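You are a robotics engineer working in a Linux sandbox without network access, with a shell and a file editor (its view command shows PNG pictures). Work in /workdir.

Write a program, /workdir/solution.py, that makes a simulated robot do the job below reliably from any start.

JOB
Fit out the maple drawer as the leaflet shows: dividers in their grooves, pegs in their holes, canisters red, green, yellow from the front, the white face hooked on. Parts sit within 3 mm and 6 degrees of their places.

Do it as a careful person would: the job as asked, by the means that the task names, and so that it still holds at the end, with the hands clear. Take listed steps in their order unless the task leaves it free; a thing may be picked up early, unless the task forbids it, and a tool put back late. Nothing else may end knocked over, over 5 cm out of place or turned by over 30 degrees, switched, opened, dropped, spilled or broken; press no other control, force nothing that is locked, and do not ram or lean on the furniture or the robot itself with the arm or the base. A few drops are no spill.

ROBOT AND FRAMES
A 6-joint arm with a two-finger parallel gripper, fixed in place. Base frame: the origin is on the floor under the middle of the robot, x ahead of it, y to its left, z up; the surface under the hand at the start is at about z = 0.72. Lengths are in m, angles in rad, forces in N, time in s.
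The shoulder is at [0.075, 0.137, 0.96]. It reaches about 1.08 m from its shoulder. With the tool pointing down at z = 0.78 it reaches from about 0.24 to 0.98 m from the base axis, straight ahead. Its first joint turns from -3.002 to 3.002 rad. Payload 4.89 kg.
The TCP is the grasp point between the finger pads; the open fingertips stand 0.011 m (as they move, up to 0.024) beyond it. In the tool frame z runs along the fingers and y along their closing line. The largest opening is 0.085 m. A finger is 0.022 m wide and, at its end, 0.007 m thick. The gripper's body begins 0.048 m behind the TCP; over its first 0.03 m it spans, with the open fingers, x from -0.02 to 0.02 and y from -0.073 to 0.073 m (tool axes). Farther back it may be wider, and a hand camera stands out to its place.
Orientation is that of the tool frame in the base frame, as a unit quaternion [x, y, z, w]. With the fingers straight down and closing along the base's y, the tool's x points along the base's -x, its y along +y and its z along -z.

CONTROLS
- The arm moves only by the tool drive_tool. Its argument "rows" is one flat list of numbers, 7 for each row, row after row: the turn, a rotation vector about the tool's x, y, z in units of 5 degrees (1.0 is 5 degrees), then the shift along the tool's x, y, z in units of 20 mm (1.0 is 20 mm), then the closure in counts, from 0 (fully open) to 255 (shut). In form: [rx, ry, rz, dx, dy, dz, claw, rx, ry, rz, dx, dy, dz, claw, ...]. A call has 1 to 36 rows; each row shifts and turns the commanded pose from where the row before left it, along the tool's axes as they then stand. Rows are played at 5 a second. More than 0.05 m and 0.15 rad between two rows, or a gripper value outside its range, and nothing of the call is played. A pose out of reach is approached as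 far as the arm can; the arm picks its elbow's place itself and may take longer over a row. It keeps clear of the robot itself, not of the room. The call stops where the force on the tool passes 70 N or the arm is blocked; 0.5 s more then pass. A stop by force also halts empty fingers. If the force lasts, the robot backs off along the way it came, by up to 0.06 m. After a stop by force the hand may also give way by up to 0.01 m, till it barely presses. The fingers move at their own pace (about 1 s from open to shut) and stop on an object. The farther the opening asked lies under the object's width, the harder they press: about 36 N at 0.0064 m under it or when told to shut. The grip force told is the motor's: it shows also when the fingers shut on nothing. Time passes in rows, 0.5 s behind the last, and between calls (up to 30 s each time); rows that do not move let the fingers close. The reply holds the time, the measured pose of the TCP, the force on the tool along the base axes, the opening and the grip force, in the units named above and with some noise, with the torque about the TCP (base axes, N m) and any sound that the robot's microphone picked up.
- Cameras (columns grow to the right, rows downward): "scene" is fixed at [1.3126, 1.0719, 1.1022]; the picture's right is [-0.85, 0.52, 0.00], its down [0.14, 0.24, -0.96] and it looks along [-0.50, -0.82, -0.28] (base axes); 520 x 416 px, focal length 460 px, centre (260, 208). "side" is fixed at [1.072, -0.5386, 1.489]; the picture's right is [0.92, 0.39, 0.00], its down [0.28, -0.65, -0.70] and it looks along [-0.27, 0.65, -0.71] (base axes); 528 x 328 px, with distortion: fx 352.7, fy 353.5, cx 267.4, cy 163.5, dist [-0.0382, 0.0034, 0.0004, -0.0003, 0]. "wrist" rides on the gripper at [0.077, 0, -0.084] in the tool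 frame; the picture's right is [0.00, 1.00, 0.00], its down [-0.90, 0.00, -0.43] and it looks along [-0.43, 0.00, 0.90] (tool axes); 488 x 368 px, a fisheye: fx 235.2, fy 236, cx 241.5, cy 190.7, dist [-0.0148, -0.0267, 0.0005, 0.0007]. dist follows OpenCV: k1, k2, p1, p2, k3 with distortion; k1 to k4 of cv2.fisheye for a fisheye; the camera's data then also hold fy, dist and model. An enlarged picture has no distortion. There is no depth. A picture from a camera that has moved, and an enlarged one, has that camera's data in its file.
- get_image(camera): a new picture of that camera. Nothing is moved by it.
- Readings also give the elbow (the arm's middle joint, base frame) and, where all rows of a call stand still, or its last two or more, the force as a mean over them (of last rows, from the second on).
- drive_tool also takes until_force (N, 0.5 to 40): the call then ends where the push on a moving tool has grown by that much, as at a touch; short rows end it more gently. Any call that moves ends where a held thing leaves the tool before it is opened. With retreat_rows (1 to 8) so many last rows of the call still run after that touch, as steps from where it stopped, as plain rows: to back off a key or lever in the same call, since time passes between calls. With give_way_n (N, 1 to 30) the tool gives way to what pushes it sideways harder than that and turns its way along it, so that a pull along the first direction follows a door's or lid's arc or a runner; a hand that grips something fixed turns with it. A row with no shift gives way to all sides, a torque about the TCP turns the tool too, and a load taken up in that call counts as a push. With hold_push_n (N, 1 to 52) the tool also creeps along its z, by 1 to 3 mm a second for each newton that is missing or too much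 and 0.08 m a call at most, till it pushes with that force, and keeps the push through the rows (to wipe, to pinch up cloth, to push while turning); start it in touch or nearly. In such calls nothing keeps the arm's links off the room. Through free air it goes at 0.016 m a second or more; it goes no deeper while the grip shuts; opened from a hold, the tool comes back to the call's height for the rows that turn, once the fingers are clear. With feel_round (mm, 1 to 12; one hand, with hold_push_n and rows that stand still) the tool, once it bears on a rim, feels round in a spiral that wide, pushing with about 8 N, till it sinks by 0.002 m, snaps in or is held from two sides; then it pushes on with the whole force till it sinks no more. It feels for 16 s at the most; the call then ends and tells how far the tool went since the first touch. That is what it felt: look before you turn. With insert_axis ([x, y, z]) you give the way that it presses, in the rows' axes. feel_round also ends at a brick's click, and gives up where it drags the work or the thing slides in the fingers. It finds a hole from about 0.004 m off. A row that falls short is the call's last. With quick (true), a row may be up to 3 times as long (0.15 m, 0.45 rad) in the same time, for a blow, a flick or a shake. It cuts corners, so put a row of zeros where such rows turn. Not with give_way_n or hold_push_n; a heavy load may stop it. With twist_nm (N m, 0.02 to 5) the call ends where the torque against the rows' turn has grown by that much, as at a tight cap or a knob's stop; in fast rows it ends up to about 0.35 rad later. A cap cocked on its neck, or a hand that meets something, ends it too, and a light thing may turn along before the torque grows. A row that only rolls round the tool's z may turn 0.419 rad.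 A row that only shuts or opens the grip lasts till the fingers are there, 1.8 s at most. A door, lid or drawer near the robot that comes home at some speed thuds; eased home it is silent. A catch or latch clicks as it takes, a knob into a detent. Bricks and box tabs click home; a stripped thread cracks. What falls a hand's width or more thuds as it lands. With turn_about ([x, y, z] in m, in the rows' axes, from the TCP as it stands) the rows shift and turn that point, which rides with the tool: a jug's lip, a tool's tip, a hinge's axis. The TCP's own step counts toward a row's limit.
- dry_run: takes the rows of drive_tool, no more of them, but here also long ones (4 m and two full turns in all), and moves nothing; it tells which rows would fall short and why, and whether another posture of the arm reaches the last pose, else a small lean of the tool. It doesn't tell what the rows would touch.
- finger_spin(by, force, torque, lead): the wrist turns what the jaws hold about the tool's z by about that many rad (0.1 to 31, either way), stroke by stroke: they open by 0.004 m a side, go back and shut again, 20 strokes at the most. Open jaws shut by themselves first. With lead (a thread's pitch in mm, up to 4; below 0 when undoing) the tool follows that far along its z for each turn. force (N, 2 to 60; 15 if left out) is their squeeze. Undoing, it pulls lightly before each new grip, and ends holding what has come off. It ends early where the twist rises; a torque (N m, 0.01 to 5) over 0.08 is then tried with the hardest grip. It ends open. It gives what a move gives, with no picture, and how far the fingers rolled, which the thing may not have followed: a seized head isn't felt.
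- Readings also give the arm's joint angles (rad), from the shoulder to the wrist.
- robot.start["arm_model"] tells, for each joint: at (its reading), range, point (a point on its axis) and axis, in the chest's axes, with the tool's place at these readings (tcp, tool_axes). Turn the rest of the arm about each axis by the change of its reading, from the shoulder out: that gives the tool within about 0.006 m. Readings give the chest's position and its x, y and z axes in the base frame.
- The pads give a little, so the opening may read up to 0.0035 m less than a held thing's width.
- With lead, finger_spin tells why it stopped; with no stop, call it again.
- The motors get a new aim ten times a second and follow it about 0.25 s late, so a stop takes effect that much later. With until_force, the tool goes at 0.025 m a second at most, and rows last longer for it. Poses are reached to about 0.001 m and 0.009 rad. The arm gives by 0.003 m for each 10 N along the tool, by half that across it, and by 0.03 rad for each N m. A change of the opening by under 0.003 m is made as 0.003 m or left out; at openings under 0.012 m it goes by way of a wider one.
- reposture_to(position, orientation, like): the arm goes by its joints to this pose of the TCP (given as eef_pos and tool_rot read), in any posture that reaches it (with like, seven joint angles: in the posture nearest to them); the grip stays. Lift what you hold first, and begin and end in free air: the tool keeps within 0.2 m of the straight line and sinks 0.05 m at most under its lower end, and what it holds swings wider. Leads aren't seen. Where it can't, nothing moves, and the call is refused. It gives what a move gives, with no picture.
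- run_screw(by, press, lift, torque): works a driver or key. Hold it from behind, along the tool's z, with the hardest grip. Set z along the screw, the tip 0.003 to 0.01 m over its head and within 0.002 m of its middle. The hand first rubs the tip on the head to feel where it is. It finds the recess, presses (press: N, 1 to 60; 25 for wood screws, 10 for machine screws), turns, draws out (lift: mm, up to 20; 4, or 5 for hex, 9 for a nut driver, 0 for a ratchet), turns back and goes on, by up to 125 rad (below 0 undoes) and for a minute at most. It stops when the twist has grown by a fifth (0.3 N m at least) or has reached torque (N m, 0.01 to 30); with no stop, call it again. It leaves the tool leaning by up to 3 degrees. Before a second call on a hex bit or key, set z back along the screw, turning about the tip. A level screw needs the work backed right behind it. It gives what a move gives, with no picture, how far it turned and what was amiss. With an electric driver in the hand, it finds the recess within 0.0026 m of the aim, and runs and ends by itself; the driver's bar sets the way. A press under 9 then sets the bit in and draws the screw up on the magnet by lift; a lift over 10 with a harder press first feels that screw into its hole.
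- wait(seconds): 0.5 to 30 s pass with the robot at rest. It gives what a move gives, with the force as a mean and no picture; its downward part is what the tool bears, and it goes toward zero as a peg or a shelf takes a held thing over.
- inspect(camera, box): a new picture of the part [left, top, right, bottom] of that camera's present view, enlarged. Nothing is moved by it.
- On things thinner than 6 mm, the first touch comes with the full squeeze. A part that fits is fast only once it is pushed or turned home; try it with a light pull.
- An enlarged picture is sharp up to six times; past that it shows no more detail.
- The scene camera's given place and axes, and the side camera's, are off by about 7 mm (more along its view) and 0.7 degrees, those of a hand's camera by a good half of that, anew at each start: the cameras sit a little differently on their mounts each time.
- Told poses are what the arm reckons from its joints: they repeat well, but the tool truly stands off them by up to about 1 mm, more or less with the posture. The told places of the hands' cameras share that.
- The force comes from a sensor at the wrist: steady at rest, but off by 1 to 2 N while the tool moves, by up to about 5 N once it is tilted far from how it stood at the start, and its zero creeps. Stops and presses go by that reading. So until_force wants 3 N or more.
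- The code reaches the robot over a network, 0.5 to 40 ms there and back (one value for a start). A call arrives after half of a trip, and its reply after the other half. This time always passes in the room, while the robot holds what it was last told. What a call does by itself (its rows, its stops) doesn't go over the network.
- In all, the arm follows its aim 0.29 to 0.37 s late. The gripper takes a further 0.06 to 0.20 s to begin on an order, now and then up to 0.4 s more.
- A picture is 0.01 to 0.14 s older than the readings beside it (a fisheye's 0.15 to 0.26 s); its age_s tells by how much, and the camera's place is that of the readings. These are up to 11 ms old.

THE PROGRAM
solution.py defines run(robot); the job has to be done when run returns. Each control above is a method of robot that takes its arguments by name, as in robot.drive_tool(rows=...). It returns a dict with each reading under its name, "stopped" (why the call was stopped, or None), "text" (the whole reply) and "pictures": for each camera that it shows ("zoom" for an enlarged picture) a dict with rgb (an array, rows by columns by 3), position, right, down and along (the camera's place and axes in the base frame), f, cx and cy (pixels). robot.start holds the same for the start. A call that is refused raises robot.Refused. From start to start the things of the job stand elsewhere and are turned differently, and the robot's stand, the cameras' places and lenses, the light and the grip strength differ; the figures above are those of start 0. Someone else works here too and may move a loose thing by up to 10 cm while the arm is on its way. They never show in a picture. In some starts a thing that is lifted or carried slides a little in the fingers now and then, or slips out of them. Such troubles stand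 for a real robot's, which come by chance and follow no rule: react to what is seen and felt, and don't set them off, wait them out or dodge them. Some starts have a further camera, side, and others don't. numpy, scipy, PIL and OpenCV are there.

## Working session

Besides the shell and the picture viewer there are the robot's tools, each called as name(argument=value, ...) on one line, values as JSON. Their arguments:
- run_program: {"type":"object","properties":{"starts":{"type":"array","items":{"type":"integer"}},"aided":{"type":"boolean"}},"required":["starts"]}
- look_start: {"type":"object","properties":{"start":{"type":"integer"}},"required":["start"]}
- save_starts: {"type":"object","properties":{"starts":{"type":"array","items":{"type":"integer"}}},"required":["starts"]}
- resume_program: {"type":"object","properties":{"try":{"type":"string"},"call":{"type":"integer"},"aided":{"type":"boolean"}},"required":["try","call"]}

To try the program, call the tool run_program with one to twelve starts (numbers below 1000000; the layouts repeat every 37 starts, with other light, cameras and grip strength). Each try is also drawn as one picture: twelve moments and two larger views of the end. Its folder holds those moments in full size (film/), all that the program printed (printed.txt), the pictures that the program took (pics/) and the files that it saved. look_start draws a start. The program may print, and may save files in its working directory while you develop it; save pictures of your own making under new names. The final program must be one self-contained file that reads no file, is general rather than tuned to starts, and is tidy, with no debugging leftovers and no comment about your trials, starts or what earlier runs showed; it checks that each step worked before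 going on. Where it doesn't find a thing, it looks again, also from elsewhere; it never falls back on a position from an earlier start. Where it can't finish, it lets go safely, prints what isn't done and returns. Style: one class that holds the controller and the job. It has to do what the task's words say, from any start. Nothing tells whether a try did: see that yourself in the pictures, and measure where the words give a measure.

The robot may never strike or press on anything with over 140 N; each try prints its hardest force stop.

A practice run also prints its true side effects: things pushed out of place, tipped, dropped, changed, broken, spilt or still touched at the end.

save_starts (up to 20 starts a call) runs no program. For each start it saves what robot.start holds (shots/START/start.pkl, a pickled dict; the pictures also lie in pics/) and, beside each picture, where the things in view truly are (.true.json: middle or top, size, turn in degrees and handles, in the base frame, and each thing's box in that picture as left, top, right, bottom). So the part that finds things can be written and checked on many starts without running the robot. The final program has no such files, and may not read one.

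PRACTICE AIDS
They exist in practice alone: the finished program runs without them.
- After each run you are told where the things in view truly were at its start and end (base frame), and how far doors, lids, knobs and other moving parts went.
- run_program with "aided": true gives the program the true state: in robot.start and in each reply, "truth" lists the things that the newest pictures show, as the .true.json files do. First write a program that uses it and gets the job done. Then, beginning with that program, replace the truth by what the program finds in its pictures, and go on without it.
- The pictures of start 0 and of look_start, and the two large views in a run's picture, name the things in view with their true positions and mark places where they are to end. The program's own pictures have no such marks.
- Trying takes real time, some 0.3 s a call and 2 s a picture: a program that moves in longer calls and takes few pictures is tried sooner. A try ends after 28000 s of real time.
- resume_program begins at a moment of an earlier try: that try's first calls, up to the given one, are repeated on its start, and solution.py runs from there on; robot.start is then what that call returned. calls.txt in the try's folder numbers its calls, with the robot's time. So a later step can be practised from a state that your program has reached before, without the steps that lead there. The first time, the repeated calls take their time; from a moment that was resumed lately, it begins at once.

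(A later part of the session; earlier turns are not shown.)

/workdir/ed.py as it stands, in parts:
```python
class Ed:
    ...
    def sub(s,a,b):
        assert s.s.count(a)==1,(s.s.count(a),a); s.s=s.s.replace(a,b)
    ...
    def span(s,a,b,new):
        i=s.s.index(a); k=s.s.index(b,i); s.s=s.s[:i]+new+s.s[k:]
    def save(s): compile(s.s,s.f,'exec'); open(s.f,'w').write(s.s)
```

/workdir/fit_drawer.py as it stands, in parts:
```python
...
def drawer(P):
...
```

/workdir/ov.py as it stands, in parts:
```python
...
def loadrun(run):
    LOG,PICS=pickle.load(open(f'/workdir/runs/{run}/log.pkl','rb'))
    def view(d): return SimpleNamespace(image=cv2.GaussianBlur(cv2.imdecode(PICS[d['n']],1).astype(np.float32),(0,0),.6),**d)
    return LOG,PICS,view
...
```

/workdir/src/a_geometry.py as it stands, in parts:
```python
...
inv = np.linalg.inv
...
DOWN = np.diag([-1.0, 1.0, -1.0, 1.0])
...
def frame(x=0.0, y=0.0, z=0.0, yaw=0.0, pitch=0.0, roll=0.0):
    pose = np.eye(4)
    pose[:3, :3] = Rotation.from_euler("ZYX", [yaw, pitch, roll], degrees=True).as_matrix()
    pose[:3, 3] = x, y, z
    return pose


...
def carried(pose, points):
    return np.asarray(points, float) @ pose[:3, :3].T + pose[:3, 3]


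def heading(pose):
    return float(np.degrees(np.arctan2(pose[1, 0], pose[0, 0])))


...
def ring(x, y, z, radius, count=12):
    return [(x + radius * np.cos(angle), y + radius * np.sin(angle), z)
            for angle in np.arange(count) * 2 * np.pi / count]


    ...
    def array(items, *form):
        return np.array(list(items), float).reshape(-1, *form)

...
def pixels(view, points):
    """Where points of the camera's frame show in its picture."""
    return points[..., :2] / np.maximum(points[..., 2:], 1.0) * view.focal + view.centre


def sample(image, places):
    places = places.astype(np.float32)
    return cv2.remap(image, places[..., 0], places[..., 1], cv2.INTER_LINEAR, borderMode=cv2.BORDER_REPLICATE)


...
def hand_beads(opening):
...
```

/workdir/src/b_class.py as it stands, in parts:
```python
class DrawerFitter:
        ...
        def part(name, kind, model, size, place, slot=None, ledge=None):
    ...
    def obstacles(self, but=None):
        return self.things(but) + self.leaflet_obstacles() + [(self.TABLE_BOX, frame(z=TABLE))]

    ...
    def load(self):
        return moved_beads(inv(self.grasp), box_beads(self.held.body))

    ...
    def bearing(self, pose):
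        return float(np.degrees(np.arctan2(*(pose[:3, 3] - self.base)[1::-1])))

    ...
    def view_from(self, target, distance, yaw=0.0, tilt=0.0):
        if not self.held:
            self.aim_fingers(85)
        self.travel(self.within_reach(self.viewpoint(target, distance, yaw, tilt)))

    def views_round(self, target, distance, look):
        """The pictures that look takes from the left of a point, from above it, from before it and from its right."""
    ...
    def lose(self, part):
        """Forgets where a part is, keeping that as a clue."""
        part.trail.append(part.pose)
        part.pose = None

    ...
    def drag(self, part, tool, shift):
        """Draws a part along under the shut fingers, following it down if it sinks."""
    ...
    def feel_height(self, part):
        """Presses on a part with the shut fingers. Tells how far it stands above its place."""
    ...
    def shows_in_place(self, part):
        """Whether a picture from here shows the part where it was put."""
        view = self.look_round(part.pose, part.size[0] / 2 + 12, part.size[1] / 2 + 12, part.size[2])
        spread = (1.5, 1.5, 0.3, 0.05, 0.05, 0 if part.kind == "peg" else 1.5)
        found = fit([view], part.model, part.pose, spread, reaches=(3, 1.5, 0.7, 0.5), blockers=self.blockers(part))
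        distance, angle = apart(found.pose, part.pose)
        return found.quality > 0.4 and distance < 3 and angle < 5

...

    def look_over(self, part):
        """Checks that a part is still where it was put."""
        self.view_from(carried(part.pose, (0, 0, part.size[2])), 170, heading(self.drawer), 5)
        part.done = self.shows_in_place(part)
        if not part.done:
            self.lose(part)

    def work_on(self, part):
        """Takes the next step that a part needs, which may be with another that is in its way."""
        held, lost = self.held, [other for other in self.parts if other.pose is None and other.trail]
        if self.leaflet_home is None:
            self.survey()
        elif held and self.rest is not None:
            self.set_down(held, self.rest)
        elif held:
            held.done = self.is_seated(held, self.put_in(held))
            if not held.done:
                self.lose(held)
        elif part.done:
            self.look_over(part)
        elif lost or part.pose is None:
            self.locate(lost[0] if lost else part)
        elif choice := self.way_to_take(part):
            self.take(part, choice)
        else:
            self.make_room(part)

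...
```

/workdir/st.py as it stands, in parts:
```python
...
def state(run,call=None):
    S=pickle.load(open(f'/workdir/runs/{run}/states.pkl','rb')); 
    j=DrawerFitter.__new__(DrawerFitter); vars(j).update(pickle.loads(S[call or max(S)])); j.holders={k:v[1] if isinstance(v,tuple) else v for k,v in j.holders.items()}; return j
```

```bash
cd /workdir && sed -n 1,330p src/a_geometry.py
```

```text
"""Fits out the maple drawer: dividers, pegs, canisters and the white face.

Lengths are in mm and angles in degrees, except where the robot is spoken to.
A pose is a 4 x 4 matrix. A thing's own frame lies in the middle of its foot,
with x along its length and z up.
"""
from functools import lru_cache, partial
from itertools import islice, product
from types import SimpleNamespace

import cv2
import numpy as np
from scipy.optimize import least_squares
from scipy.spatial import ConvexHull
from scipy.spatial.transform import Rotation

inv = np.linalg.inv

TABLE = 720.0
DOWN = np.diag([-1.0, 1.0, -1.0, 1.0])

# The drawer. Its x points to the front and its y to the peg board.
RIM, FLOOR, BOARD = 78.0, 8.0, 20.0
LONG_GROOVES = (-92.65, -26.55, 36.35)
SHORT_GROOVES = (-34.0, 34.0)
HOLES = tuple(product((-62.0, 0.0, 62.0), (123.0, 69.0)))
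HOOKS = (-122.0, 122.0)
CANISTER_PLACES = {"red": 66.0, "green": 0.0, "yellow": -66.0}

# By how much a thing's likeness to its colour exceeds that of the table or the drawer: unsure, and sure.
EXCESS = {"walnut": (0.015, 0.06), "red": (0.1, 0.3), "green": (0.06, 0.16), "yellow": (0.04, 0.14),
          "white": (0.06, 0.2)}


def frame(x=0.0, y=0.0, z=0.0, yaw=0.0, pitch=0.0, roll=0.0):
    pose = np.eye(4)
    pose[:3, :3] = Rotation.from_euler("ZYX", [yaw, pitch, roll], degrees=True).as_matrix()
    pose[:3, 3] = x, y, z
    return pose


def rigid(position, axes):
    pose = np.eye(4)
    pose[:3, :3] = Rotation.from_matrix(axes).as_matrix()
    pose[:3, 3] = position
    return pose


def twist(change):
    """The pose of a shift and a rotation vector in rad."""
    return rigid(change[:3], Rotation.from_rotvec(change[3:]).as_matrix())


def shifted(pose, x=0.0, y=0.0, z=0.0):
    """The pose moved along the base axes."""
    return frame(x, y, z) @ pose


def carried(pose, points):
    return np.asarray(points, float) @ pose[:3, :3].T + pose[:3, 3]


def heading(pose):
    return float(np.degrees(np.arctan2(pose[1, 0], pose[0, 0])))


def levelled(pose):
    return frame(*pose[:3, 3], yaw=heading(pose))


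def apart(one, other):
    """Distance and angle between two poses."""
    turn = Rotation.from_matrix(one[:3, :3].T @ other[:3, :3]).magnitude()
    return float(np.linalg.norm(one[:3, 3] - other[:3, 3])), float(np.degrees(turn))


def between(start, end, count):
    """So many evenly spaced poses after the start, the last of them the end."""
    turn = Rotation.from_matrix(start[:3, :3].T @ end[:3, :3]).as_rotvec()
    return [rigid((1 - share) * start[:3, 3] + share * end[:3, 3],
                  start[:3, :3] @ Rotation.from_rotvec(share * turn).as_matrix())
            for share in np.arange(1, count + 1) / count]


def ramp(value, low, high):
    return np.clip((value - low) / (high - low), 0.0, 1.0)


def chain(points, closed=False):
    points = [np.array(point, float) for point in points]
    return list(zip(points, points[1:] + points[:closed]))


def rectangle(x0, x1, y0, y1, z):
    return chain([(x0, y0, z), (x1, y0, z), (x1, y1, z), (x0, y1, z)], closed=True)


def ring(x, y, z, radius, count=12):
    return [(x + radius * np.cos(angle), y + radius * np.sin(angle), z)
            for angle in np.arange(count) * 2 * np.pi / count]


def lattice(*ranges):
    return list(product(*(np.linspace(*span) for span in ranges)))


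def corners(box):
    return list(product(*zip(*box)))


def shape(colour, borders=(), creases=(), cloud=(), boxes=(), marks=None, patches=(), moat=(), telltales=()):
    """The model of a thing.

    borders: edges that have the thing's colour to their left, seen from above.
    creases: edges about whose sides nothing is known.
    cloud:   points whose convex hull gives the silhouette.
    boxes:   solid parts, which hide what lies behind them.
    marks:   level edges by which it is searched for; the borders if left out.
    patches, moat: points that have its colour, and points that don't.
    telltales: edges that tell which way up it is.
    """
    def array(items, *form):
        return np.array(list(items), float).reshape(-1, *form)

    return SimpleNamespace(
        colour=colour, borders=array(borders, 2, 3), creases=array(creases, 2, 3),
        cloud=array(cloud, 3), boxes=array(boxes, 2, 3),
        marks=array(borders if marks is None else marks, 2, 3),
        patches=array(patches, 3), moat=array(moat, 3), telltales=array(telltales, 2, 3))


def middle_of(model):
    return (model.cloud.min(0) + model.cloud.max(0)) / 2


def drawer_shape():
    half = 4.6

    def groove(at, wall, depth, along):
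        ends = [(wall, at - along), (wall + depth, at - along), (wall + depth, at + along), (wall, at + along)]
        return [(x, y, RIM) for x, y in ends]

    back = [point for y in LONG_GROOVES[::-1] for point in groove(y, -100, -4, -half)]
    side = [(x, y, z) for at in SHORT_GROOVES for y, x, z in groove(at, -150, -4, half)]
    front = [point for y in LONG_GROOVES for point in groove(y, 100, 4, half)]
    outer = [(112, -133), (112, -162), (-112, -162), (-112, 162), (112, 162), (112, 133), (100, 133),
             (100, 150), (-100, 150)]
    frame_top = [(x, y, RIM) for x, y in outer] + back + [(-100, -150, RIM)] + side
    frame_top += [(100, -150, RIM), (100, -133, RIM)]
    front_top = [(112, 111, RIM), (112, -111, RIM), (100, -111, RIM)] + front + [(100, 111, RIM)]
    holes = [edge for x, y in HOLES for edge in chain(ring(x, y, BOARD, 4.35)[::-1], closed=True)]
    creases = [((-100, 41.9, BOARD), (100, 41.9, BOARD))]
    for sign in (-half, half):
        creases += [((x, y + sign, RIM), (x, y + sign, FLOOR)) for x in (-100, 100) for y in LONG_GROOVES]
        creases += [((x + sign, -150, RIM), (x + sign, -150, FLOOR)) for x in SHORT_GROOVES]
    boxes = [((-112, -162, 0), (-104, 162, RIM)), ((104, -111, 0), (112, 111, RIM)),
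             ((104, -162, 0), (112, 162, RIM - 6)), ((-112, -162, 0), (112, -154, RIM)),
             ((-112, 150, 0), (112, 162, RIM)), ((-112, 41.9, 0), (112, 162, BOARD))]
    cuts = [-150] + [y + sign for y in LONG_GROOVES for sign in (-half, half)] + [150]
    for low, high in zip(cuts[::2], cuts[1::2]):
        boxes += [((-112, low, 0), (-100, high, RIM)), ((100, max(low, -111), 0), (112, min(high, 111), RIM))]
    cuts = [-112] + [x + sign for x in SHORT_GROOVES for sign in (-half, half)] + [112]
    boxes += [((low, -162, 0), (high, -150, RIM)) for low, high in zip(cuts[::2], cuts[1::2])]
    rim = rectangle(-112, 112, -162, 162, RIM) + rectangle(-100, 100, -150, 150, RIM)
    return shape("maple", borders=chain(frame_top[::-1], True) + chain(front_top[::-1], True) + holes,
                 creases=creases, boxes=boxes, marks=rim + holes,
                 patches=lattice((-106, 106, 2), (-156, 156, 9), (RIM, RIM, 1)))


def divider_shape(length, notches):
    """A notch is given by its x and the z of the edge that it is cut into."""
    box = ((-length / 2, -4, 0), (length / 2, 4, 45))
    cuts = [((x + side, -4, z), (x + side, 4, z)) for x, z in notches for side in (-4.6, 4.6)]
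    rims = [edge for (x, z), y in product(notches, (-4, 4))
            for edge in chain([(x - 4.6, y, z), (x - 4.6, y, 22.5), (x + 4.6, y, 22.5), (x + 4.6, y, z)])]
    ends = [((x, -4, 45), (x, 4, 45)) for x in (-length / 2, length / 2)]
    return shape("walnut", creases=[cut for cut in cuts if cut[0][2]] + ends, cloud=corners(box), boxes=[box],
                 telltales=cuts + rims,
                 marks=rectangle(-length / 2, length / 2, -4, 4, 45),
                 patches=lattice((4 - length / 2, length / 2 - 4, 12), (0, 0, 1), (45, 45, 1)),
                 moat=lattice((-length / 2 - 8, length / 2 + 8, 2), (-2, 2, 2), (45, 45, 1)))


def peg_shape():
    top = ring(0, 0, 66, 6.6, 16)
    return shape("walnut", creases=chain(top, closed=True), boxes=[((-4, -4, 11), (4, 4, 65))],
                 cloud=ring(0, 0, 11.2, 7.9, 32) + ring(0, 0, 63, 7.9, 32) + ring(0, 0, 66, 6.6, 32),
                 marks=chain(ring(0, 0, 66, 7.0, 12), closed=True),
                 telltales=chain(ring(0, 0, 0, 3.6), closed=True) + list(zip(ring(0, 0, 1, 4), ring(0, 0, 10, 4))),
                 patches=ring(0, 0, 66, 4, 4) + [(0, 0, 30), (0, 0, 48)])


def rounded(box, radius):
    """Points that span a box with rounded edges."""
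    ball = [point for lift in np.radians((-90, -60, -30, 0, 30, 60, 90))
            for point in ring(0, 0, radius * np.sin(lift), radius * np.cos(lift))]
    return [np.add(corner, point) for corner in corners(np.add(box, [[radius], [-radius]])) for point in ball]


def canister_shape(colour):
    lid, tin = ((-32, -26, 54), (32, 26, 68)), ((-31.4, -25.4, 0), (31.4, 25.4, 56))
    return shape(colour, cloud=rounded(lid, 4) + rounded(tin, 5.5),
                 boxes=[((-30, -24, 2), (30, 24, 66))], marks=rectangle(-31, 31, -25, 25, 67),
                 telltales=rectangle(-32, 32, -26, 26, 54) + rectangle(-32, 32, -26, 26, 52.2),
                 patches=(lattice((-27, 27, 3), (-21, 21, 3), (68, 68, 1))
                          + lattice((-24, 24, 2), (-18, 18, 2), (8, 8, 1))))


def face_shape():
    """The hooks are on its -y side and the handle is on the other."""
    board = ((-170, -9, 0), (170, 9, 90))
    hooks = [edge for x in HOOKS
             for edge in chain([(x - 10, -9, 72.5), (x - 10, -25.5, 72.5), (x + 10, -25.5, 72.5), (x + 10, -9, 72.5)])]
    top = rectangle(-170, 170, -9, 9, 90)
    bar = [((-50, y, z), (50, y, z)) for y, z, _ in ring(29.5, 45, 0, 4, 4)]
    tabs = [edge for x in HOOKS
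            for edge in chain([(x - 10, -25.5, 72.5), (x - 10, -25.5, 60), (x + 10, -25.5, 60), (x + 10, -25.5, 72.5)])]
    fittings = [((x - 10, -25.5, 60), (x + 10, -9, 72.5)) for x in HOOKS] + [((-50, 25.5, 41), (50, 33.5, 49))]
    fittings += [((x - 3, 9, 42), (x + 3, 26, 48)) for x in (-32, 32)]
    return shape("white", creases=top + hooks, cloud=corners(board), marks=top + hooks,
                 boxes=[board] + fittings, telltales=hooks + tabs + bar,
                 patches=lattice((-165, 165, 12), (-5, 5, 2), (90, 90, 1)),
                 moat=lattice((-178, 178, 2), (-5, 5, 3), (90, 90, 1)))


def leaflet_shape():
    """It leans back to its -x side and is wide along its y."""
    panel = [(-56.5, -210, 263), (96.5, -210, 2), (96.5, 210, 2), (-56.5, 210, 263)]
    return shape("white", borders=chain(panel, closed=True), marks=[panel[1:3], panel[::3]],
                 patches=[(x, y, z) for x, z in ((-52, 258), (92, 8)) for y in np.linspace(-203, 203, 8)],
                 moat=[(x, y, z) for x, z in ((-52, 258), (92, 8)) for y in (-220, 220)])


def joined(members, *extra_marks):
    """One model to search for, of several (shape, pose) that stand together."""
    return shape(members[0][0].colour,
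                 marks=[edge for model, pose in members for edge in carried(pose, model.marks)] + list(extra_marks),
                 patches=[point for model, pose in members for point in carried(pose, model.patches)],
                 moat=[point for model, pose in members for point in carried(pose, model.moat)])


def hand_boxes(opening):
    """The gripper's solid parts in the tool frame."""
    tip, inner = fingertip(opening), opening / 2
    boxes = [((-22, -75, -100), (22, 75, -44))]
    for near, far in (((-12, inner - 1.0, tip - 39), (12, inner + 17, tip + 1)),
                      ((-21, min(inner - 2.5, 20), -60), (21, 75, tip - 33))):
        boxes += [(near, far), ((near[0], -far[1], near[2]), (far[0], -near[1], far[2]))]
    return np.array(boxes, float)


def fingertip(opening):
    """How far the fingertips stand beyond the TCP."""
    return float(np.interp(opening, (16, 35, 52, 64, 85), (24, 23, 20.4, 17.6, 10.5)))


def hidden(eye, points, boxes):
    """Which of the points lie behind one of the boxes."""
    rays = (points - eye)[:, None]
    rays = np.where(abs(rays) < 1e-9, 1e-9, rays)
    one, other = (boxes[:, 0] + 0.2 - eye) / rays, (boxes[:, 1] - 0.2 - eye) / rays
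    enter, leave = np.minimum(one, other).max(2), np.maximum(one, other).min(2)
    return ((enter < leave) & (enter < 1) & (leave > 0)).any(1)


def pixels(view, points):
    """Where points of the camera's frame show in its picture."""
    return points[..., :2] / np.maximum(points[..., 2:], 1.0) * view.focal + view.centre


def sample(image, places):
    places = places.astype(np.float32)
    return cv2.remap(image, places[..., 0], places[..., 1], cv2.INTER_LINEAR, borderMode=cv2.BORDER_REPLICATE)


def likeness(colour, rgb):
    """A measure that is higher on a thing of that colour than on what is round it."""
    red, green, blue = np.moveaxis(rgb + 4.0, -1, 0)
    if colour == "walnut":
        return (np.log(red / green) - 0.3 * np.log(green / blue)) / 2
    if colour == "red":
        return (red - green) / (red + green)
    if colour == "green":
        return (green - red) / (red + green)
    if colour == "yellow":
        return (green - blue) / (green + blue + 20) - 1.5 * abs(red - green) / (red + green + 20)
    return np.log(blue if colour == "white" else red + green) / 2


def coloured(colour, rgb):
    """How well each pixel has that colour, from 0 to 1."""
    warm, yellow = likeness("red", rgb), likeness("red", rgb[..., (1, 2, 0)])
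    if colour == "walnut":
        return ramp(warm, 0.10, 0.17) * ramp(warm, 0.5, 0.4)
    if colour == "red":
        return ramp(warm, 0.30, 0.45)
    if colour == "green":
        return ramp(warm, -0.12, -0.22)
    if colour == "yellow":
        return ramp(yellow, 0.20, 0.32) * ramp(warm, 0.26, 0.18)
    bright = rgb.sum(-1) / np.median(rgb.sum(-1))
    if colour == "maple":
        return ramp(yellow, 0.02, 0.06) * ramp(bright, 0.9, 1.2)
    return ramp(abs(warm) + abs(yellow), 0.18, 0.10) * ramp(bright, 1.1, 1.4)


def scan(view, model, around, reach, turns, count=3):
    """The likeliest poses of an upright thing within reach of a pose, best first.

    The picture is redrawn from above at each height of the model; the model is
    then laid over it at every place and turn, first coarsely and then finely.
    """
    step, stride, bins = 1.25, 3, 8
    spacing = max(3.0, np.linalg.norm(np.diff(model.marks, axis=1), axis=2).sum() / 150)
    points, normals = [], []
    for start, end in model.marks:
        length = np.linalg.norm(end - start)
        number = max(round(length / spacing), 3 if length > 6 else 1)
        points += [start + (end - start) * (k + 0.5) / number for k in range(number)]
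        normals += [np.arctan2(*(end - start)[1::-1]) + np.pi / 2] * number
    groups = [np.array(points), model.patches, model.moat]
    radius = max(np.hypot(*group[:, :2].T).max() for group in groups if len(group))
    span, rim = int(reach / step), int(radius / step) + 2 * stride + 2
    axis = np.arange(-span - rim, span + rim + 1) * step
    to_camera, centre = inv(view.camera), around[:3, 3]
    tone = coloured(model.colour, view.image).astype(np.float32)
    layers = {}
    for height in np.unique(np.concatenate(groups)[:, 2]):
        grid = np.stack(np.broadcast_arrays(axis[None], axis[:, None], height), -1) + centre
        places = pixels(view, carried(to_camera, grid))
```

```bash
cd /workdir && sed -n 330,730p src/a_geometry.py; cat ed.py; cat st.py; cat ov.py | head -30
```

```text
        places = pixels(view, carried(to_camera, grid))
        seen = ((places > 2) & (places < np.array(view.image.shape[1::-1]) - 3)).all(-1)
        layers[height, "tone"] = [sample(tone, places) * seen] * 2
        if height in groups[0][:, 2]:
            flat = cv2.GaussianBlur(np.log(sample(view.image, places) + 12.0), (0, 0), 0.7)
            across, along = (cv2.Sobel(flat, cv2.CV_32F, *order) / 8 for order in ((1, 0), (0, 1)))
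            total = (across ** 2 + along ** 2).sum(-1) + 1e-9
            for k in range(bins):
                energy = ((across * np.cos(k * np.pi / bins) + along * np.sin(k * np.pi / bins)) ** 2).sum(-1)
                edge = (np.tanh(np.sqrt(energy) / 0.08) * (energy / total) ** 4 * seen).astype(np.float32)
                layers[height, k] = [edge, cv2.dilate(edge, np.ones((stride, stride), np.uint8))]

    def scores(yaw, column, row, half, pace):
        turned, means = frame(yaw=yaw), []
        kinds = np.round((np.array(normals) + np.radians(yaw)) * bins / np.pi).astype(int) % bins
        for group, keys in zip(groups, (kinds, ["tone"] * len(groups[1]), ["tone"] * len(groups[2]))):
            total = 0.0
            for (x, y, _), height, key in zip(np.round(carried(turned, group) / step).astype(int), group[:, 2], keys):
                x, y = x + column + span + rim, y + row + span + rim
                total = total + layers[height, key][pace > 1][y - half:y + half + 1:pace, x - half:x + half + 1:pace]
            means.append(total / max(len(group), 1))
        return means[0] * (0.15 + 0.85 * means[1]) * (1 - 0.4 * means[2])

    pitch = min(np.degrees(stride * step / radius), 8.0)
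    yaws = heading(around) + np.linspace(-turns, turns, 2 * int(np.ceil(turns / pitch)) + 1)
    coarse = np.array([scores(yaw, 0, 0, span, stride) for yaw in yaws])
    found = []
    for _ in range(count):
        k, row, column = np.unravel_index(coarse.argmax(), coarse.shape)
        others = abs((yaws - yaws[k] + 180) % 360 - 180) < 30
        coarse[others, max(row - 3, 0):row + 4, max(column - 3, 0):column + 4] = 0
        row, column = row * stride - span, column * stride - span
        near = yaws[k] + np.linspace(-pitch, pitch, 7 if turns else 1) * bool(turns)
        fine = np.array([scores(yaw, column, row, stride + 1, 1) for yaw in near])
        k, down, right = np.unravel_index(fine.argmax(), fine.shape)
        offset = (np.array([column + right, row + down]) - stride - 1) * step
        found.append((float(fine.max()), frame(*(centre[:2] + offset), centre[2], near[k])))
    return sorted(found, key=lambda item: -item[0])


def match(view, model, pose, reach, blockers):
    """Looks for a model's edges in a picture, within reach of where the pose puts them."""
    placed = inv(view.camera) @ pose
    outline = np.zeros((0, 2, 3))
    if len(model.cloud):
        flat = pixels(view, carried(placed, model.cloud)).astype(np.float32)
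        hull = model.cloud[cv2.convexHull(flat, clockwise=True, returnPoints=False)[:, 0]]
        outline = np.stack([hull, np.roll(hull, -1, 0)], 1)
    edges = np.concatenate([outline, model.borders, model.creases])
    sided = np.arange(len(edges)) < len(outline) + len(model.borders)
    lengths = np.linalg.norm(np.diff(pixels(view, carried(placed, edges)), axis=1)[:, 0], axis=1)
    counts = np.clip(np.round(lengths / 5), 1, 120).astype(int)
    owner = np.repeat(np.arange(len(edges)), counts)
    shares = np.concatenate([(np.arange(count) + 0.5) / count for count in counts])
    run = edges[owner, 1] - edges[owner, 0]
    points = edges[owner, 0] + shares[:, None] * run
    seen = carried(placed, points)
    places = pixels(view, seen)
    tangents = pixels(view, carried(placed, points + 1e-3 * run)) - places
    tangents /= np.linalg.norm(tangents, axis=1, keepdims=True) + 1e-12
    keep = (places > 4).all(1) & (places < np.array(view.image.shape[1::-1]) - 5).all(1) & (seen[:, 2] > 20)
    for boxes, where in [(model.boxes, pose), (hand_boxes(view.opening), view.tool), *blockers]:
        local = inv(where)
        keep[keep] = ~hidden(carried(local, view.camera[:3, 3]), carried(local @ pose, points[keep]), boxes)
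    if not keep.any():
        return None
    owner, points, seen, places, tangents = (item[keep] for item in (owner, points, seen, places, tangents))
    normals = np.stack([-tangents[:, 1], tangents[:, 0]], 1)
    scale = view.focal / seen[:, 2]
    width = np.maximum(reach * scale, 1.75)
    steps = np.arange(-int(2 * width.max()) - 5, int(2 * width.max()) + 6) * 0.5
    profile = sum(sample(view.image, (places + side * tangents)[:, None] + steps[:, None] * normals[:, None])
                  for side in (-1.2, 0, 1.2)) / 3
    slope = np.linalg.norm(profile[:, 5:-3] - profile[:, 3:-5], axis=2) / (profile[:, 4:-4].mean(2) / 200 + 0.4)
    like = likeness(model.colour, profile)
    fitting = np.where(sided[owner, None], 0.1 + 0.9 * ramp(like[:, :-8] - like[:, 8:], 0.0, 0.03), 1.0)
    steps = steps[4:-4]
    peaks = (slope[:, 1:-1] >= slope[:, :-2]) & (slope[:, 1:-1] >= slope[:, 2:]) & (abs(steps[1:-1]) <= width[:, None])
    strength = (slope * fitting)[:, 1:-1] * peaks
    best = (np.sqrt(strength) * np.exp(-0.3 * (steps[1:-1] / width[:, None]) ** 2)).argmax(1)
    each = np.arange(len(best))
    before, top, after = (slope[each, best + k] for k in range(3))
    offsets = steps[best + 1] + 0.25 * np.clip((before - after) / np.minimum(before - 2 * top + after, -1e-6), -1, 1)
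    pull = scale[:, None] * np.c_[normals, -(normals * seen[:, :2]).sum(1) / seen[:, 2]]
    return SimpleNamespace(
        points=points, seen=seen, places=places, pull=pull, offsets=offsets, width=width, scale=scale,
        trust=ramp(strength[each, best], 3.0, 15.0), sided=sided[owner],
        share=np.minimum(lengths[owner] / 5, 1.0) / np.sqrt(np.maximum(np.bincount(owner)[owner], 4) / 4))


def fit(views, model, pose, spread, reaches=(4, 2, 1, 0.5, 0.5), blockers=(), pivot=None, lens_spread=None):
    """Refines a pose till the model's edges lie on those of the pictures.

    spread tells how far it may be off (mm and degrees), in the pivot's frame.
    With lens_spread, the error of the camera's mount is found with it.
    """
    pivot = pose if pivot is None else pivot
    spread = np.r_[spread, (0,) * 6 if lens_spread is None else lens_spread] * np.tile([1, 1, 1] + [np.pi / 180] * 3, 2)
    stiffness = 1 / np.maximum(spread, 1e-7) ** 2
    change, start, quality, found = np.zeros(12), inv(pivot) @ pose, 0.0, []
    for reach in reaches:
        pose, rows, found = pivot @ twist(change[:6]) @ start, [], []
        for view in views:
            view = SimpleNamespace(**{**vars(view), "camera": view.camera @ twist(change[6:])})
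            hits = match(view, model, pose, reach, blockers)
            if hits is not None:
                pull = hits.pull @ (inv(view.camera) @ pivot)[:3, :3]
                lever = carried(inv(pivot) @ pose, hits.points) - change[:3]
                rows.append(np.c_[pull, np.cross(lever, pull), -hits.pull, -np.cross(hits.seen, hits.pull)])
                found.append(hits)
        if not found:
            return SimpleNamespace(pose=pose, lens=np.eye(4), quality=0.0, hits=[])
        rows = np.concatenate(rows)
        offsets, width, scale, trust, share, sided = (
            np.concatenate([getattr(hits, name) for hits in found])
            for name in ("offsets", "width", "scale", "trust", "share", "sided"))
        noise, step = np.hypot(0.4, 0.05 * scale), np.zeros(12)
        for slack in (1.0, 0.6, 0.4, 0.3, 0.25, 0.25):
            miss = offsets - rows @ step
            weights = trust * share / noise ** 2 / (1 + (miss / np.maximum(slack * width, noise)) ** 2) ** 2
            step = np.linalg.solve(rows.T @ (rows * weights[:, None]) + np.diag(stiffness),
                                   rows.T @ (weights * offsets) - stiffness * change)
        change += step
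        close = abs(offsets - rows @ step) < np.maximum(1.0, 0.3 * scale)
        quality = float((close * trust)[sided].mean()) if sided.any() else 0.0
    return SimpleNamespace(pose=pivot @ twist(change[:6]) @ start, lens=twist(change[6:]), quality=quality, hits=found)


def slide(views, model, pose, axis, span, blockers=()):
    """Moves a long thing along one of its axes till its ends agree with the pictures too."""
    def support(offset):
        moved = pose @ frame(*(offset * np.eye(3)[axis]))
        found = [hits for view in views if (hits := match(view, model, moved, pace, blockers)) is not None]
        score = sum((hits.trust * hits.share * np.exp(-(hits.offsets / hits.width) ** 2)).sum() for hits in found)
        return score / (sum(hits.share.sum() for hits in found) + 1.0) - 0.01 * abs(offset) / span

    pace = span / 12
    return pose @ frame(*(max(np.linspace(-span, span, 25), key=support) * np.eye(3)[axis]))


def render(view, solids):
    """For each pixel, the depth of the nearest of the (box, pose) pairs and a number for its side."""
    size = view.image.shape[:2]
    flat = (np.indices(size)[::-1].reshape(2, -1).T - view.centre) / view.focal
    rays = np.c_[flat, np.ones(len(flat))].T.astype(np.float32)
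    depth, sides = np.full(len(flat), 5000.0), np.full(len(flat), -1)
    for number, (box, pose) in enumerate(solids):
        local = (inv(pose) @ view.camera).astype(np.float32)
        ends = (np.array(box, np.float32) - local[:3, 3])[..., None] / (local[:3, :3] @ rays + 1e-9)
        entries = np.minimum(*ends)
        enter = entries.max(0)
        hit = (enter < np.maximum(*ends).min(0)) & (enter > 0) & (enter < depth)
        depth[hit], sides[hit] = enter[hit], 3 * number + entries[:, hit].argmax(0)
    return depth.reshape(size), sides.reshape(size)


def strange_colour(view, model, plain, others):
    """Votes from -1 to 1 on whether pixels have more of a thing's colour than the surface that should show there.

    There are none on the others, which may have that colour too.
    """
    hand = [(box, view.tool) for box in hand_boxes(view.opening)]
    depth, sides = render(view, plain + [(np.add(box, [[-2], [2]]), pose) for box, pose in others + hand])
    like, votes = cv2.GaussianBlur(likeness(model.colour, view.image), (0, 0), 1.0), np.zeros(depth.shape)
    for side in np.unique(sides[(sides >= 0) & (sides < 3 * len(plain))]):
        surface = sides == side
        votes[surface] = 2 * ramp(like[surface] - np.percentile(like[surface], 40), *EXCESS[model.colour]) - 1
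    return depth, votes


def skin(cloud, count, random):
    """Points spread evenly over a convex hull, and the outward normals there."""
    hull = ConvexHull(cloud)
    facets = cloud[hull.simplices]
    areas = np.linalg.norm(np.cross(facets[:, 1] - facets[:, 0], facets[:, 2] - facets[:, 0]), axis=1)
    drawn = random.choice(len(areas), 20 * count, p=areas / areas.sum())
    points = np.einsum("ni,nij->nj", random.dirichlet((1, 1, 1), len(drawn)), facets[drawn])
    chosen, distances = [], np.full(len(points), np.inf)
    for _ in range(count):
        chosen.append(distances.argmax())
        distances = np.minimum(distances, np.linalg.norm(points - points[chosen[-1]], axis=1))
    return points[chosen], hull.equations[drawn[chosen], :3]


def as_blockers(solids):
    return [(np.array([box], float), where) for box, where in solids]


def fit_freely(views, model, pose, blockers):
    """Fits a thing that may lie any way up."""
    extents, spread = np.ptp(model.cloud, axis=0), (8, 8, 8, 12, 12, 12)
    reaches = (12, 8, 5, 3, 2) if extents.max() > 250 else (5, 3, 2)
    pose = fit(views, model, pose, spread, reaches, blockers, pivot=pose @ frame(*middle_of(model))).pose
    pose = slide(views, model, pose, extents.argmax(), extents.max() / 7, blockers)
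    return fit(views, model, pose, spread, (2, 1.2, 0.7), blockers, pivot=pose @ frame(*middle_of(model)))


def telltales_shown(views, model, pose, blockers):
    """Above zero if the pictures show a thing's telltales where this pose puts them, below if they don't."""
    signs = shape(model.colour, creases=model.telltales, boxes=model.boxes)
    seen = [match(view, signs, pose, 1.0, blockers) for view in views if len(signs.creases)]
    seen = [hits for hits in seen if hits is not None]
    return sum(((hits.trust - 0.4) * hits.share).sum() for hits in seen) / (sum(hits.share.sum() for hits in seen) + 10)


def flips(model):
    """The turns about its middle that leave a thing with about the same outline."""
    centre, extents = frame(*middle_of(model)), np.ptp(model.cloud, axis=0)
    return [centre @ rigid((0, 0, 0), axes) @ inv(centre) for axes in Rotation.create_group("O").as_matrix()
            if (abs(axes) @ extents / extents).max() < 1.35]


def right_way_up(views, model, pose, blockers):
    """Of the poses that give a thing about the same outline, the fit that shows its telltales."""
    centre, extents = pose @ frame(*middle_of(model)), np.ptp(model.cloud, axis=0)

    def flipped(flip):
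        reaches = (2, 1.2, 0.7) if abs(abs(flip[:3, :3]) @ extents - extents).max() < 5 else (8, 5, 3, 2, 1.2, 0.7)
        return fit(views, model, pose @ flip, (2 * reaches[0],) * 6, reaches, blockers, centre)

    def support(found):
        return telltales_shown(views, model, found.pose, blockers) + found.quality + 0.04 * found.pose[2, 2]

    return max(map(flipped, flips(model)), key=support)


def hunt(views, model, around, reach, plain, others, guesses):
    """The likeliest poses of a thing that may lie any way up within reach of a point, best first.

    Poses are drawn at random where the pictures show its colour, and are then
    shaken and sifted till their outlines take in the most votes. The best of
    them, and the guesses, are fitted to the edges.
    """
    random = np.random.default_rng(0)
    maps = [(view, *strange_colour(view, model, plain, others)) for view in views]
    middle, half = middle_of(model), np.ptp(model.cloud, axis=0) / 2
    points, normals = skin(model.cloud - middle, 160, random)
    levers = np.sqrt(half @ half - half ** 2)

    def votes_at(spots):
        for view, depth, votes in maps:
            seen = carried(inv(view.camera), spots)
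            places = pixels(view, seen).round().astype(int)
            columns, rows = np.moveaxis(np.clip(places, 0, np.array(depth.shape[::-1]) - 1), -1, 0)
            shown = (columns == places[..., 0]) & (rows == places[..., 1]) & (seen[..., 2] < depth[rows, columns] + 3)
            yield view, votes[rows, columns] * shown

    def scores(centres, turns, number=None):
        axes = turns.as_matrix().transpose(0, 2, 1)
        spots, total = centres[:, None] + points[:number] @ axes, 0.0
        for view, votes in votes_at(spots):
            toward = turns.inv().apply(view.camera[:3, 3] - centres)
            facing = np.maximum(toward @ normals[:number].T / np.linalg.norm(toward, axis=1, keepdims=True), 0)
            total += 4 * (votes * facing).mean(1) / len(maps)
        return total - 0.02 * np.maximum(TABLE - 2 - spots[..., 2].min(1), 0)

    spots = random.uniform((-reach, -reach, 2), (reach, reach, 130), (300000, 3)) + (*around[:2], TABLE)
    odds = np.maximum(sum(votes for _, votes in votes_at(spots)), 0) ** 4 + 1e-9
    centres, turns = random.choice(spots, 20000, p=odds / odds.sum()), Rotation.random(20000, random)
    keep = np.argsort(-scores(centres, turns, 40))[:800]
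    centres, turns = centres[keep], turns[keep]
    best = scores(centres, turns)
    for step in np.geomspace(9, 1, 140):
        keep = np.argsort(-best)[:int(40 + 50 * step)]
        centres, turns, best = centres[keep], turns[keep], best[keep]
        shifts, spins = step * random.random((2, len(keep), 3)) ** 2 * random.choice((-1.5, 1.5), (2, len(keep), 3))
        moved, turned = centres + turns.apply(shifts * np.cbrt(half / 8)), turns * Rotation.from_rotvec(spins / levers)
        tried = scores(moved, turned)
        better = (tried > best)[:, None]
        centres, best = np.where(better, moved, centres), np.maximum(tried, best)
        turns = Rotation.from_quat(np.where(better, turned.as_quat(), turns.as_quat()))
    poses, extents = [], np.einsum("nij,j,nkj->nik", turns.as_matrix(), half, turns.as_matrix())
    while len(poses) < 6 and best.max() > 0:
        first = best.argmax()
        poses.append(rigid(centres[first], turns[first].as_matrix()) @ frame(*-middle))
        best[np.linalg.norm(centres - centres[first], axis=1) + abs(extents - extents[first]).max((1, 2)) < 8] = 0
    blockers = as_blockers(plain + others)
    fits = [fit_freely(views, model, pose, blockers) for pose in poses + guesses]
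    best = scores(np.array([carried(found.pose, middle) for found in fits]),
                  Rotation.from_matrix([found.pose[:3, :3] for found in fits]))
    if model.colour == "white":
        # White hardly stands out from a light table, so the telltales count as well.
        best += [max(0, *(telltales_shown(views, model, found.pose @ flip, blockers) for flip in flips(model)))
                 for found in fits]
    return sorted(((float(score * found.quality), found.pose) for score, found in zip(best, fits)),
                  key=lambda item: -item[0])


def beads(start, end, radius):
    """Spheres (x, y, z, radius) that fill a rod."""
    count = int(np.linalg.norm(np.subtract(end, start)) / (0.6 * radius)) + 2
    return np.c_[np.linspace(start, end, count), np.full(count, radius)]


def moved_beads(pose, spheres):
    return np.c_[carried(pose, spheres[:, :3]), spheres[:, 3]]


@lru_cache(256)
def hand_beads(opening):
    tip, side = fingertip(opening), opening / 2
    rods = [((0, 0, -65), (0, 0, -90), 24), ((0, 0, -120), (0, 0, -242), 42),
            ((80, 0, -101), (80, 0, -101), 21), ((-42, 0, -102), (-42, 0, -102), 24)]
    for sign in (-1, 1):
        rods += [((x, sign * (side + 4), tip - 4), (x, sign * (side + 4), tip - 16), 4) for x in (-7, 0, 7)]
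        rods += [((x, sign * (side + 7), tip - 22), (x, sign * (side + 7), tip - 40), 7) for x in (-5, 5)]
        rods += [((0, sign * (side + 12), tip - 52), (0, sign * 52, -80), 20)]
    tips = [(x, sign * (side + y), tip, 0) for x, sign, y in product((-11, 11), (-1, 1), (0, 7))]
    return np.concatenate([beads(*rod) for rod in rods] + [tips])


def box_beads(box):
    """Spheres that cover a box's faces."""
    low, high = np.array(box, float)
    points = np.array(lattice(*((a, b, int((b - a) / 12) + 2) for a, b in zip(low, high))))
    points = points[((points == low) | (points == high)).any(1)]
    return np.c_[points, np.zeros(len(points))]


def arm_beads(base, tool, slack=0):
    """Spheres that fill the arm's links with the tool at a pose; None if it can't get there.

    slack is taken off the margins that are kept from full stretch (mm) and from the roll's stop (degrees).
    """
    upper, fore, offset, up = 425.0, 392.0, 133.5, np.array([0.0, 0.0, 1.0])
    wrist = tool[:3, 3] - 242 * tool[:3, 2] - base
    radius = np.hypot(*wrist[:2])
    if radius < offset + 40:
        return None
    swing = np.arctan2(wrist[1], wrist[0]) - np.arcsin(offset / radius)
    ahead, left = np.array([np.cos(swing), np.sin(swing), 0]), np.array([-np.sin(swing), np.cos(swing), 0])
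    link = np.cross(tool[:3, 2], left)
    if np.linalg.norm(link) < 0.3:
        return None
    link /= np.linalg.norm(link)
    end = wrist - 100 * link - offset * left
    span = np.linalg.norm(end)
    if not 160 < span < upper + fore - 3 + slack or link @ tool[:3, 0] > np.cos(np.radians(10 - slack)):
        return None
    bend = np.arccos(min((upper ** 2 + span ** 2 - fore ** 2) / (2 * upper * span), 1.0))
    rise = np.arctan2(end[2], end @ ahead) + bend
    elbow = upper * (np.cos(rise) * ahead + np.sin(rise) * up)
    rods = [(138 * left, elbow + 138 * left, 52), (elbow + 150 * left, elbow, 60), (elbow, end, 42),
            (end - 15 * left, end + offset * left, 45), (end + offset * left, wrist, 45)]
    return np.concatenate([beads(base + start, base + stop, size) for start, stop, size in rods])


def clearances(points, obstacles):
    """How far each point is from the nearest of the (box, pose) pairs; below zero inside one."""
    boxes, poses = (np.array(column, float) for column in zip(*obstacles))
    local = (points - poses[:, None, :3, 3]) @ poses[:, :3, :3]
    x, y, z = np.moveaxis(np.maximum(boxes[:, :1] - local, local - boxes[:, 1:]), -1, 0)
    outside = np.sqrt(np.maximum(x, 0) ** 2 + np.maximum(y, 0) ** 2 + np.maximum(z, 0) ** 2)
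    return (outside + np.minimum(np.maximum(np.maximum(x, y), z), 0)).min(0)


def gap(spheres, obstacles):
    """The least distance between spheres and (box, pose) pairs."""
    if not obstacles:
        return 1000.0
    return float((clearances(spheres[:, :3], obstacles) - spheres[:, 3]).min())


def backed_off(tools, checks):
    """Draws tools back along their fingers till they pass the checks, each of spheres against (box, pose) pairs.

    Only those that then have room are returned.
    """
    tools, lack = np.array(tools), np.ones(len(tools))
    for attempt in range(10):
        tight = np.flatnonzero(lack > 0)
        if len(tight):
            tools[tight, :3, 3] -= (lack[tight, None] + 0.3 * attempt) * tools[tight, :3, 2] * (attempt > 0)
            gaps = []
            for spheres, obstacles in checks:
                points = spheres[:, :3] @ tools[tight, :3, :3].transpose(0, 2, 1) + tools[tight, None, :3, 3]
                gaps.append(clearances(points.reshape(-1, 3), obstacles).reshape(len(tight), -1) - spheres[:, 3])
            lack[tight] = 2.1 - np.hstack(gaps).min(1)
    return tools[lack <= 0]


def grip_at(x, z, tilt=0.0, yaw=0.0):
    """A tool pose in a thing's frame; a positive tilt leans the wrist to the camera's side."""
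    return frame(yaw=yaw) @ frame(x, 0, z, pitch=-tilt) @ DOWN


def hold(cost, grasp, opening, askew=np.eye(4)):
    """A way to take a part: the tool comes to grip in its frame, and is at grasp once the fingers have squared it."""
    return SimpleNamespace(cost=cost, grip=askew @ grasp, grasp=grasp, opening=opening)


def slant(tool):
    """How far a tool is from pointing straight down."""
    return float(np.degrees(np.arccos(np.clip(-tool[2, 2], -1, 1))))


def hover_over(tool):
    """From where the fingers go to a grip: back, and up as far as that keeps them either side of the part."""
    return tool @ frame(16 * tool[2, 0], 0, 16 * tool[2, 2] - 30)
class Ed:
    def __init__(s,f): s.f=f; s.s=open(f).read()
    def sub(s,a,b):
        assert s.s.count(a)==1,(s.s.count(a),a); s.s=s.s.replace(a,b)
    def all(s,a,b):
        assert a in s.s,a; s.s=s.s.replace(a,b)
    def span(s,a,b,new):
        i=s.s.index(a); k=s.s.index(b,i); s.s=s.s[:i]+new+s.s[k:]
    def save(s): compile(s.s,s.f,'exec'); open(s.f,'w').write(s.s)
from devlib import *
exec(open('/workdir/src/b_class.py').read())
def state(run,call=None):
    S=pickle.load(open(f'/workdir/runs/{run}/states.pkl','rb')); 
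    j=DrawerFitter.__new__(DrawerFitter); vars(j).update(pickle.loads(S[call or max(S)])); j.holders={k:v[1] if isinstance(v,tuple) else v for k,v in j.holders.items()}; return j
"""ov.py RUN n1 n2 ... : draws the last fit of each model on these pictures"""
from devlib import *
def loadrun(run):
    LOG,PICS=pickle.load(open(f'/workdir/runs/{run}/log.pkl','rb'))
    def view(d): return SimpleNamespace(image=cv2.GaussianBlur(cv2.imdecode(PICS[d['n']],1).astype(np.float32),(0,0),.6),**d)
    return LOG,PICS,view
if __name__=='__main__':
    LOG,PICS,view=loadrun(sys.argv[1]); ims=[]; ns=[int(a) for a in sys.argv[2:]] or list(PICS); k=1.3 if len(ns)<7 else .9 if len(ns)<17 else .6
    for n in ns:
        last={}
        for e in LOG:
            for d in e['views']:
                if d['n']==n: last[e['model']['colour'],len(e['model']['marks'])]=(d,e)
        im=cv2.resize(cv2.imdecode(PICS[n],1)[:,:,::-1].copy(),None,fx=k,fy=k,interpolation=cv2.INTER_CUBIC if k>1 else cv2.INTER_AREA)
        for d,e in last.values(): im=draw(view(d),[(SimpleNamespace(**e['model']),e['out'],e.get('k',{}).get('blockers',()))],k,im)
        cv2.putText(im,str(n),(3,16),0,.6,(0,255,255),2); ims.append(im)
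    mont(ims,'/workdir/view/a.png',min(len(ns),3 if len(ns)<7 else 4 if len(ns)<17 else 6))
```

```bash
cd /workdir && export OMP_NUM_THREADS=1 OPENBLAS_NUM_THREADS=1 && python3 - <<'E'
from ed import Ed
e=Ed('src/a_geometry.py')
e.sub('''def beads(start, end, radius):''','''def peg_top(views, point, reach):
    """How clearly the pictures show a peg's top within reach of a point at its height, and the shift to it."""
    axis = np.arange(-reach, reach + 0.1, 0.5)
    shifts, votes = np.stack(np.broadcast_arrays(axis[None], axis[:, None], 0), -1), []
    for view in views:
        pink = cv2.GaussianBlur(np.log(view.image + 6) @ np.float32((1, -2, 1)), (0, 0), 1.0)
        for way in np.array(ring(0, 0, 0, 1, 16)):
            inside, outside = (sample(pink, pixels(view, carried(inv(view.camera), point + shifts + radius * way)))
                               for radius in (5, 9))
            votes.append(np.clip((inside - outside) / 0.08, -1, 1))
    scores = cv2.GaussianBlur(np.mean(votes, 0), (0, 0), 1.0)
    return float(scores.max()), shifts.reshape(-1, 3)[scores.argmax(), :2]


def beads(start, end, radius):''')
e.save()
e=Ed('src/b_class.py')
e.span('''    def look_over(self, part):''','''    def work_on(self, part):''','''    def straighten(self, peg):
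        """Draws a peg upright if it leans in its hole. Tells whether it then stands as it should."""
        home, top = peg.pose, carried(peg.pose, (0, 0, peg.size[2]))
        for _ in range(3):
            views = self.views_round(top, 220, partial(self.look_round, frame(*top), 45, 45, 0))
            if peg_top(views, top, 1.5)[0] > 0.55:
                return True
            shown, shift = peg_top(views, top, 30)
            if shown < 0.55:
                break
            tools = [frame(*top[:2] + 0.85 * shift, top[2] + 25, self.bearing(home) + yaw) @ DOWN
                     for yaw in (0, 45, -45, 90, -90)]
            room = partial(self.room, hand=hand_beads(0), obstacles=self.obstacles(but=peg))
            try:
                self.drag(peg, max(tools, key=room), -shift)
            finally:
                peg.pose = home
        return abs(self.feel_height(peg)) < 2

    def look_over(self, part):
        """Checks that a part is still where it was put."""
        if part.kind == "peg":
            part.done = self.straighten(part)
        else:
            self.view_from(carried(part.pose, (0, 0, part.size[2])), 170, heading(self.drawer), 5)
            part.done = self.shows_in_place(part)
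        if not part.done:
            self.lose(part)

''')
e.save()
E
cat > t43.py <<'E'
from st import *
from ov import loadrun
import glob,re
for run,ns,k0 in (('035_start53',(634,636,638,640),616),('035_start53',(689,691,693,695),616),('035_start53',(626,628,630,632),616),('034_start53',(595,597,599,601),583)):
    LOG,PICS,view=loadrun(run); S=pickle.load(open(f'runs/{run}/states.pkl','rb')); j=state(run,min(k for k in S if k>k0))
    V={d['n']:d for e in LOG for d in e['views']}; vs=[view(V[n]) for n in ns]
    row=''
    for p in j.pegs:
        top=carried(j.drawer@p.place,(0,0,66)); a=peg_top(vs,top,1.5)[0]; b,s=peg_top(vs,top,30); row+=' %.2f/%.2f%s'%(a,b,s)
    print(ns[0],row)
for d in sorted(glob.glob('runs/032_*')+glob.glob('runs/030_*')):
    run=d[5:]
    try: LOG,PICS,view=loadrun(run)
    except Exception as e: continue
    row=''
    for e in LOG:
        if e['kind']=='fit' and tuple(e['spread'])==(1.5,1.5,0.3,0.05,0.05,0):
            top=carried(e['pose'],(0,0,66)); vs=[view(e['views'][0])]
            row+=' %.2f'%peg_top(vs,top,1.5)[0]
    print(run,row)
E
python3 t43.py
```

```text
634  0.81/0.84[ 0. -2.] 0.68/0.68[-1.5  0.5] 0.98/0.98[-1.  -0.5] 0.98/0.98[ 0.  -0.5] 0.16/0.73[ -1.  -18.5] 0.36/0.40[ 1.5 -8.5]
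689  0.10/0.28[-8. 22.] 0.49/0.48[-1.5 -1. ] 0.21/0.33[-7.  -1.5] 0.78/0.79[-1. -2.] -0.07/0.48[-14.5 -10.5] 0.07/0.91[-7.5 17.5]
626  0.87/0.87[-0.5 -2. ] 0.90/0.92[-2.5 -2. ] 0.82/0.82[-1.5 -1. ] 0.93/0.93[ 0. -1.] -0.14/0.92[  0.  -18.5] -0.02/0.89[-8.  15.5]
595  0.90/0.90[-0.5 -1.5] 0.95/0.95[ 0.  -0.5] 0.85/0.85[0. 0.] 0.75/0.97[5. 1.] -0.19/0.83[  0.5 -20. ] 0.18/0.87[-7.  18.5]
030_start32  0.98 1.00 1.00 1.00 1.00 1.00
030_start36  0.97 1.00 0.98 1.00 0.94 0.97
030_start62  0.95 0.95 0.96 0.91 0.98
030_start72 
030_start74  0.99 1.00 0.99 1.00 0.95 1.00
030_start75  0.96 0.98 0.96 1.00 0.98 0.99
030_start76  0.96 0.98 0.96 0.99 0.97 0.99
030_start77 
030_start78  0.97 0.98 0.97 0.99 0.94 0.99
030_start79  0.97 0.98 1.00 0.99 1.00 1.00
030_start80  1.00 1.00 1.00 1.00 1.00 1.00
030_start81  0.95 0.96 0.96 0.99 0.98 0.99
032_start82  0.97 0.99 0.98 0.99 0.93 0.98
032_start83  0.94 0.95 0.94 0.95 0.92 0.97
032_start84  0.96 0.99 0.97 0.98 0.97 1.00
032_start85  0.98 0.99 0.98 1.00 0.97 1.00
032_start86  0.99 1.00 0.99 1.00 0.99 1.00
032_start87  0.94 0.97 0.96 0.99 0.96 1.00
032_start88  0.97 0.98 0.98 0.99 0.98 1.00
032_start89  1.00 1.00 1.00 1.00 1.00 1.00
032_start90  0.99 1.00 1.00 1.00 0.99 1.00
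032_start91  0.97 0.99 0.96 0.99 0.92 1.00
032_start92  0.95 0.98 0.97 1.00 0.98 0.99
032_start93  0.93 0.98 0.96 0.99 0.96 0.99
```

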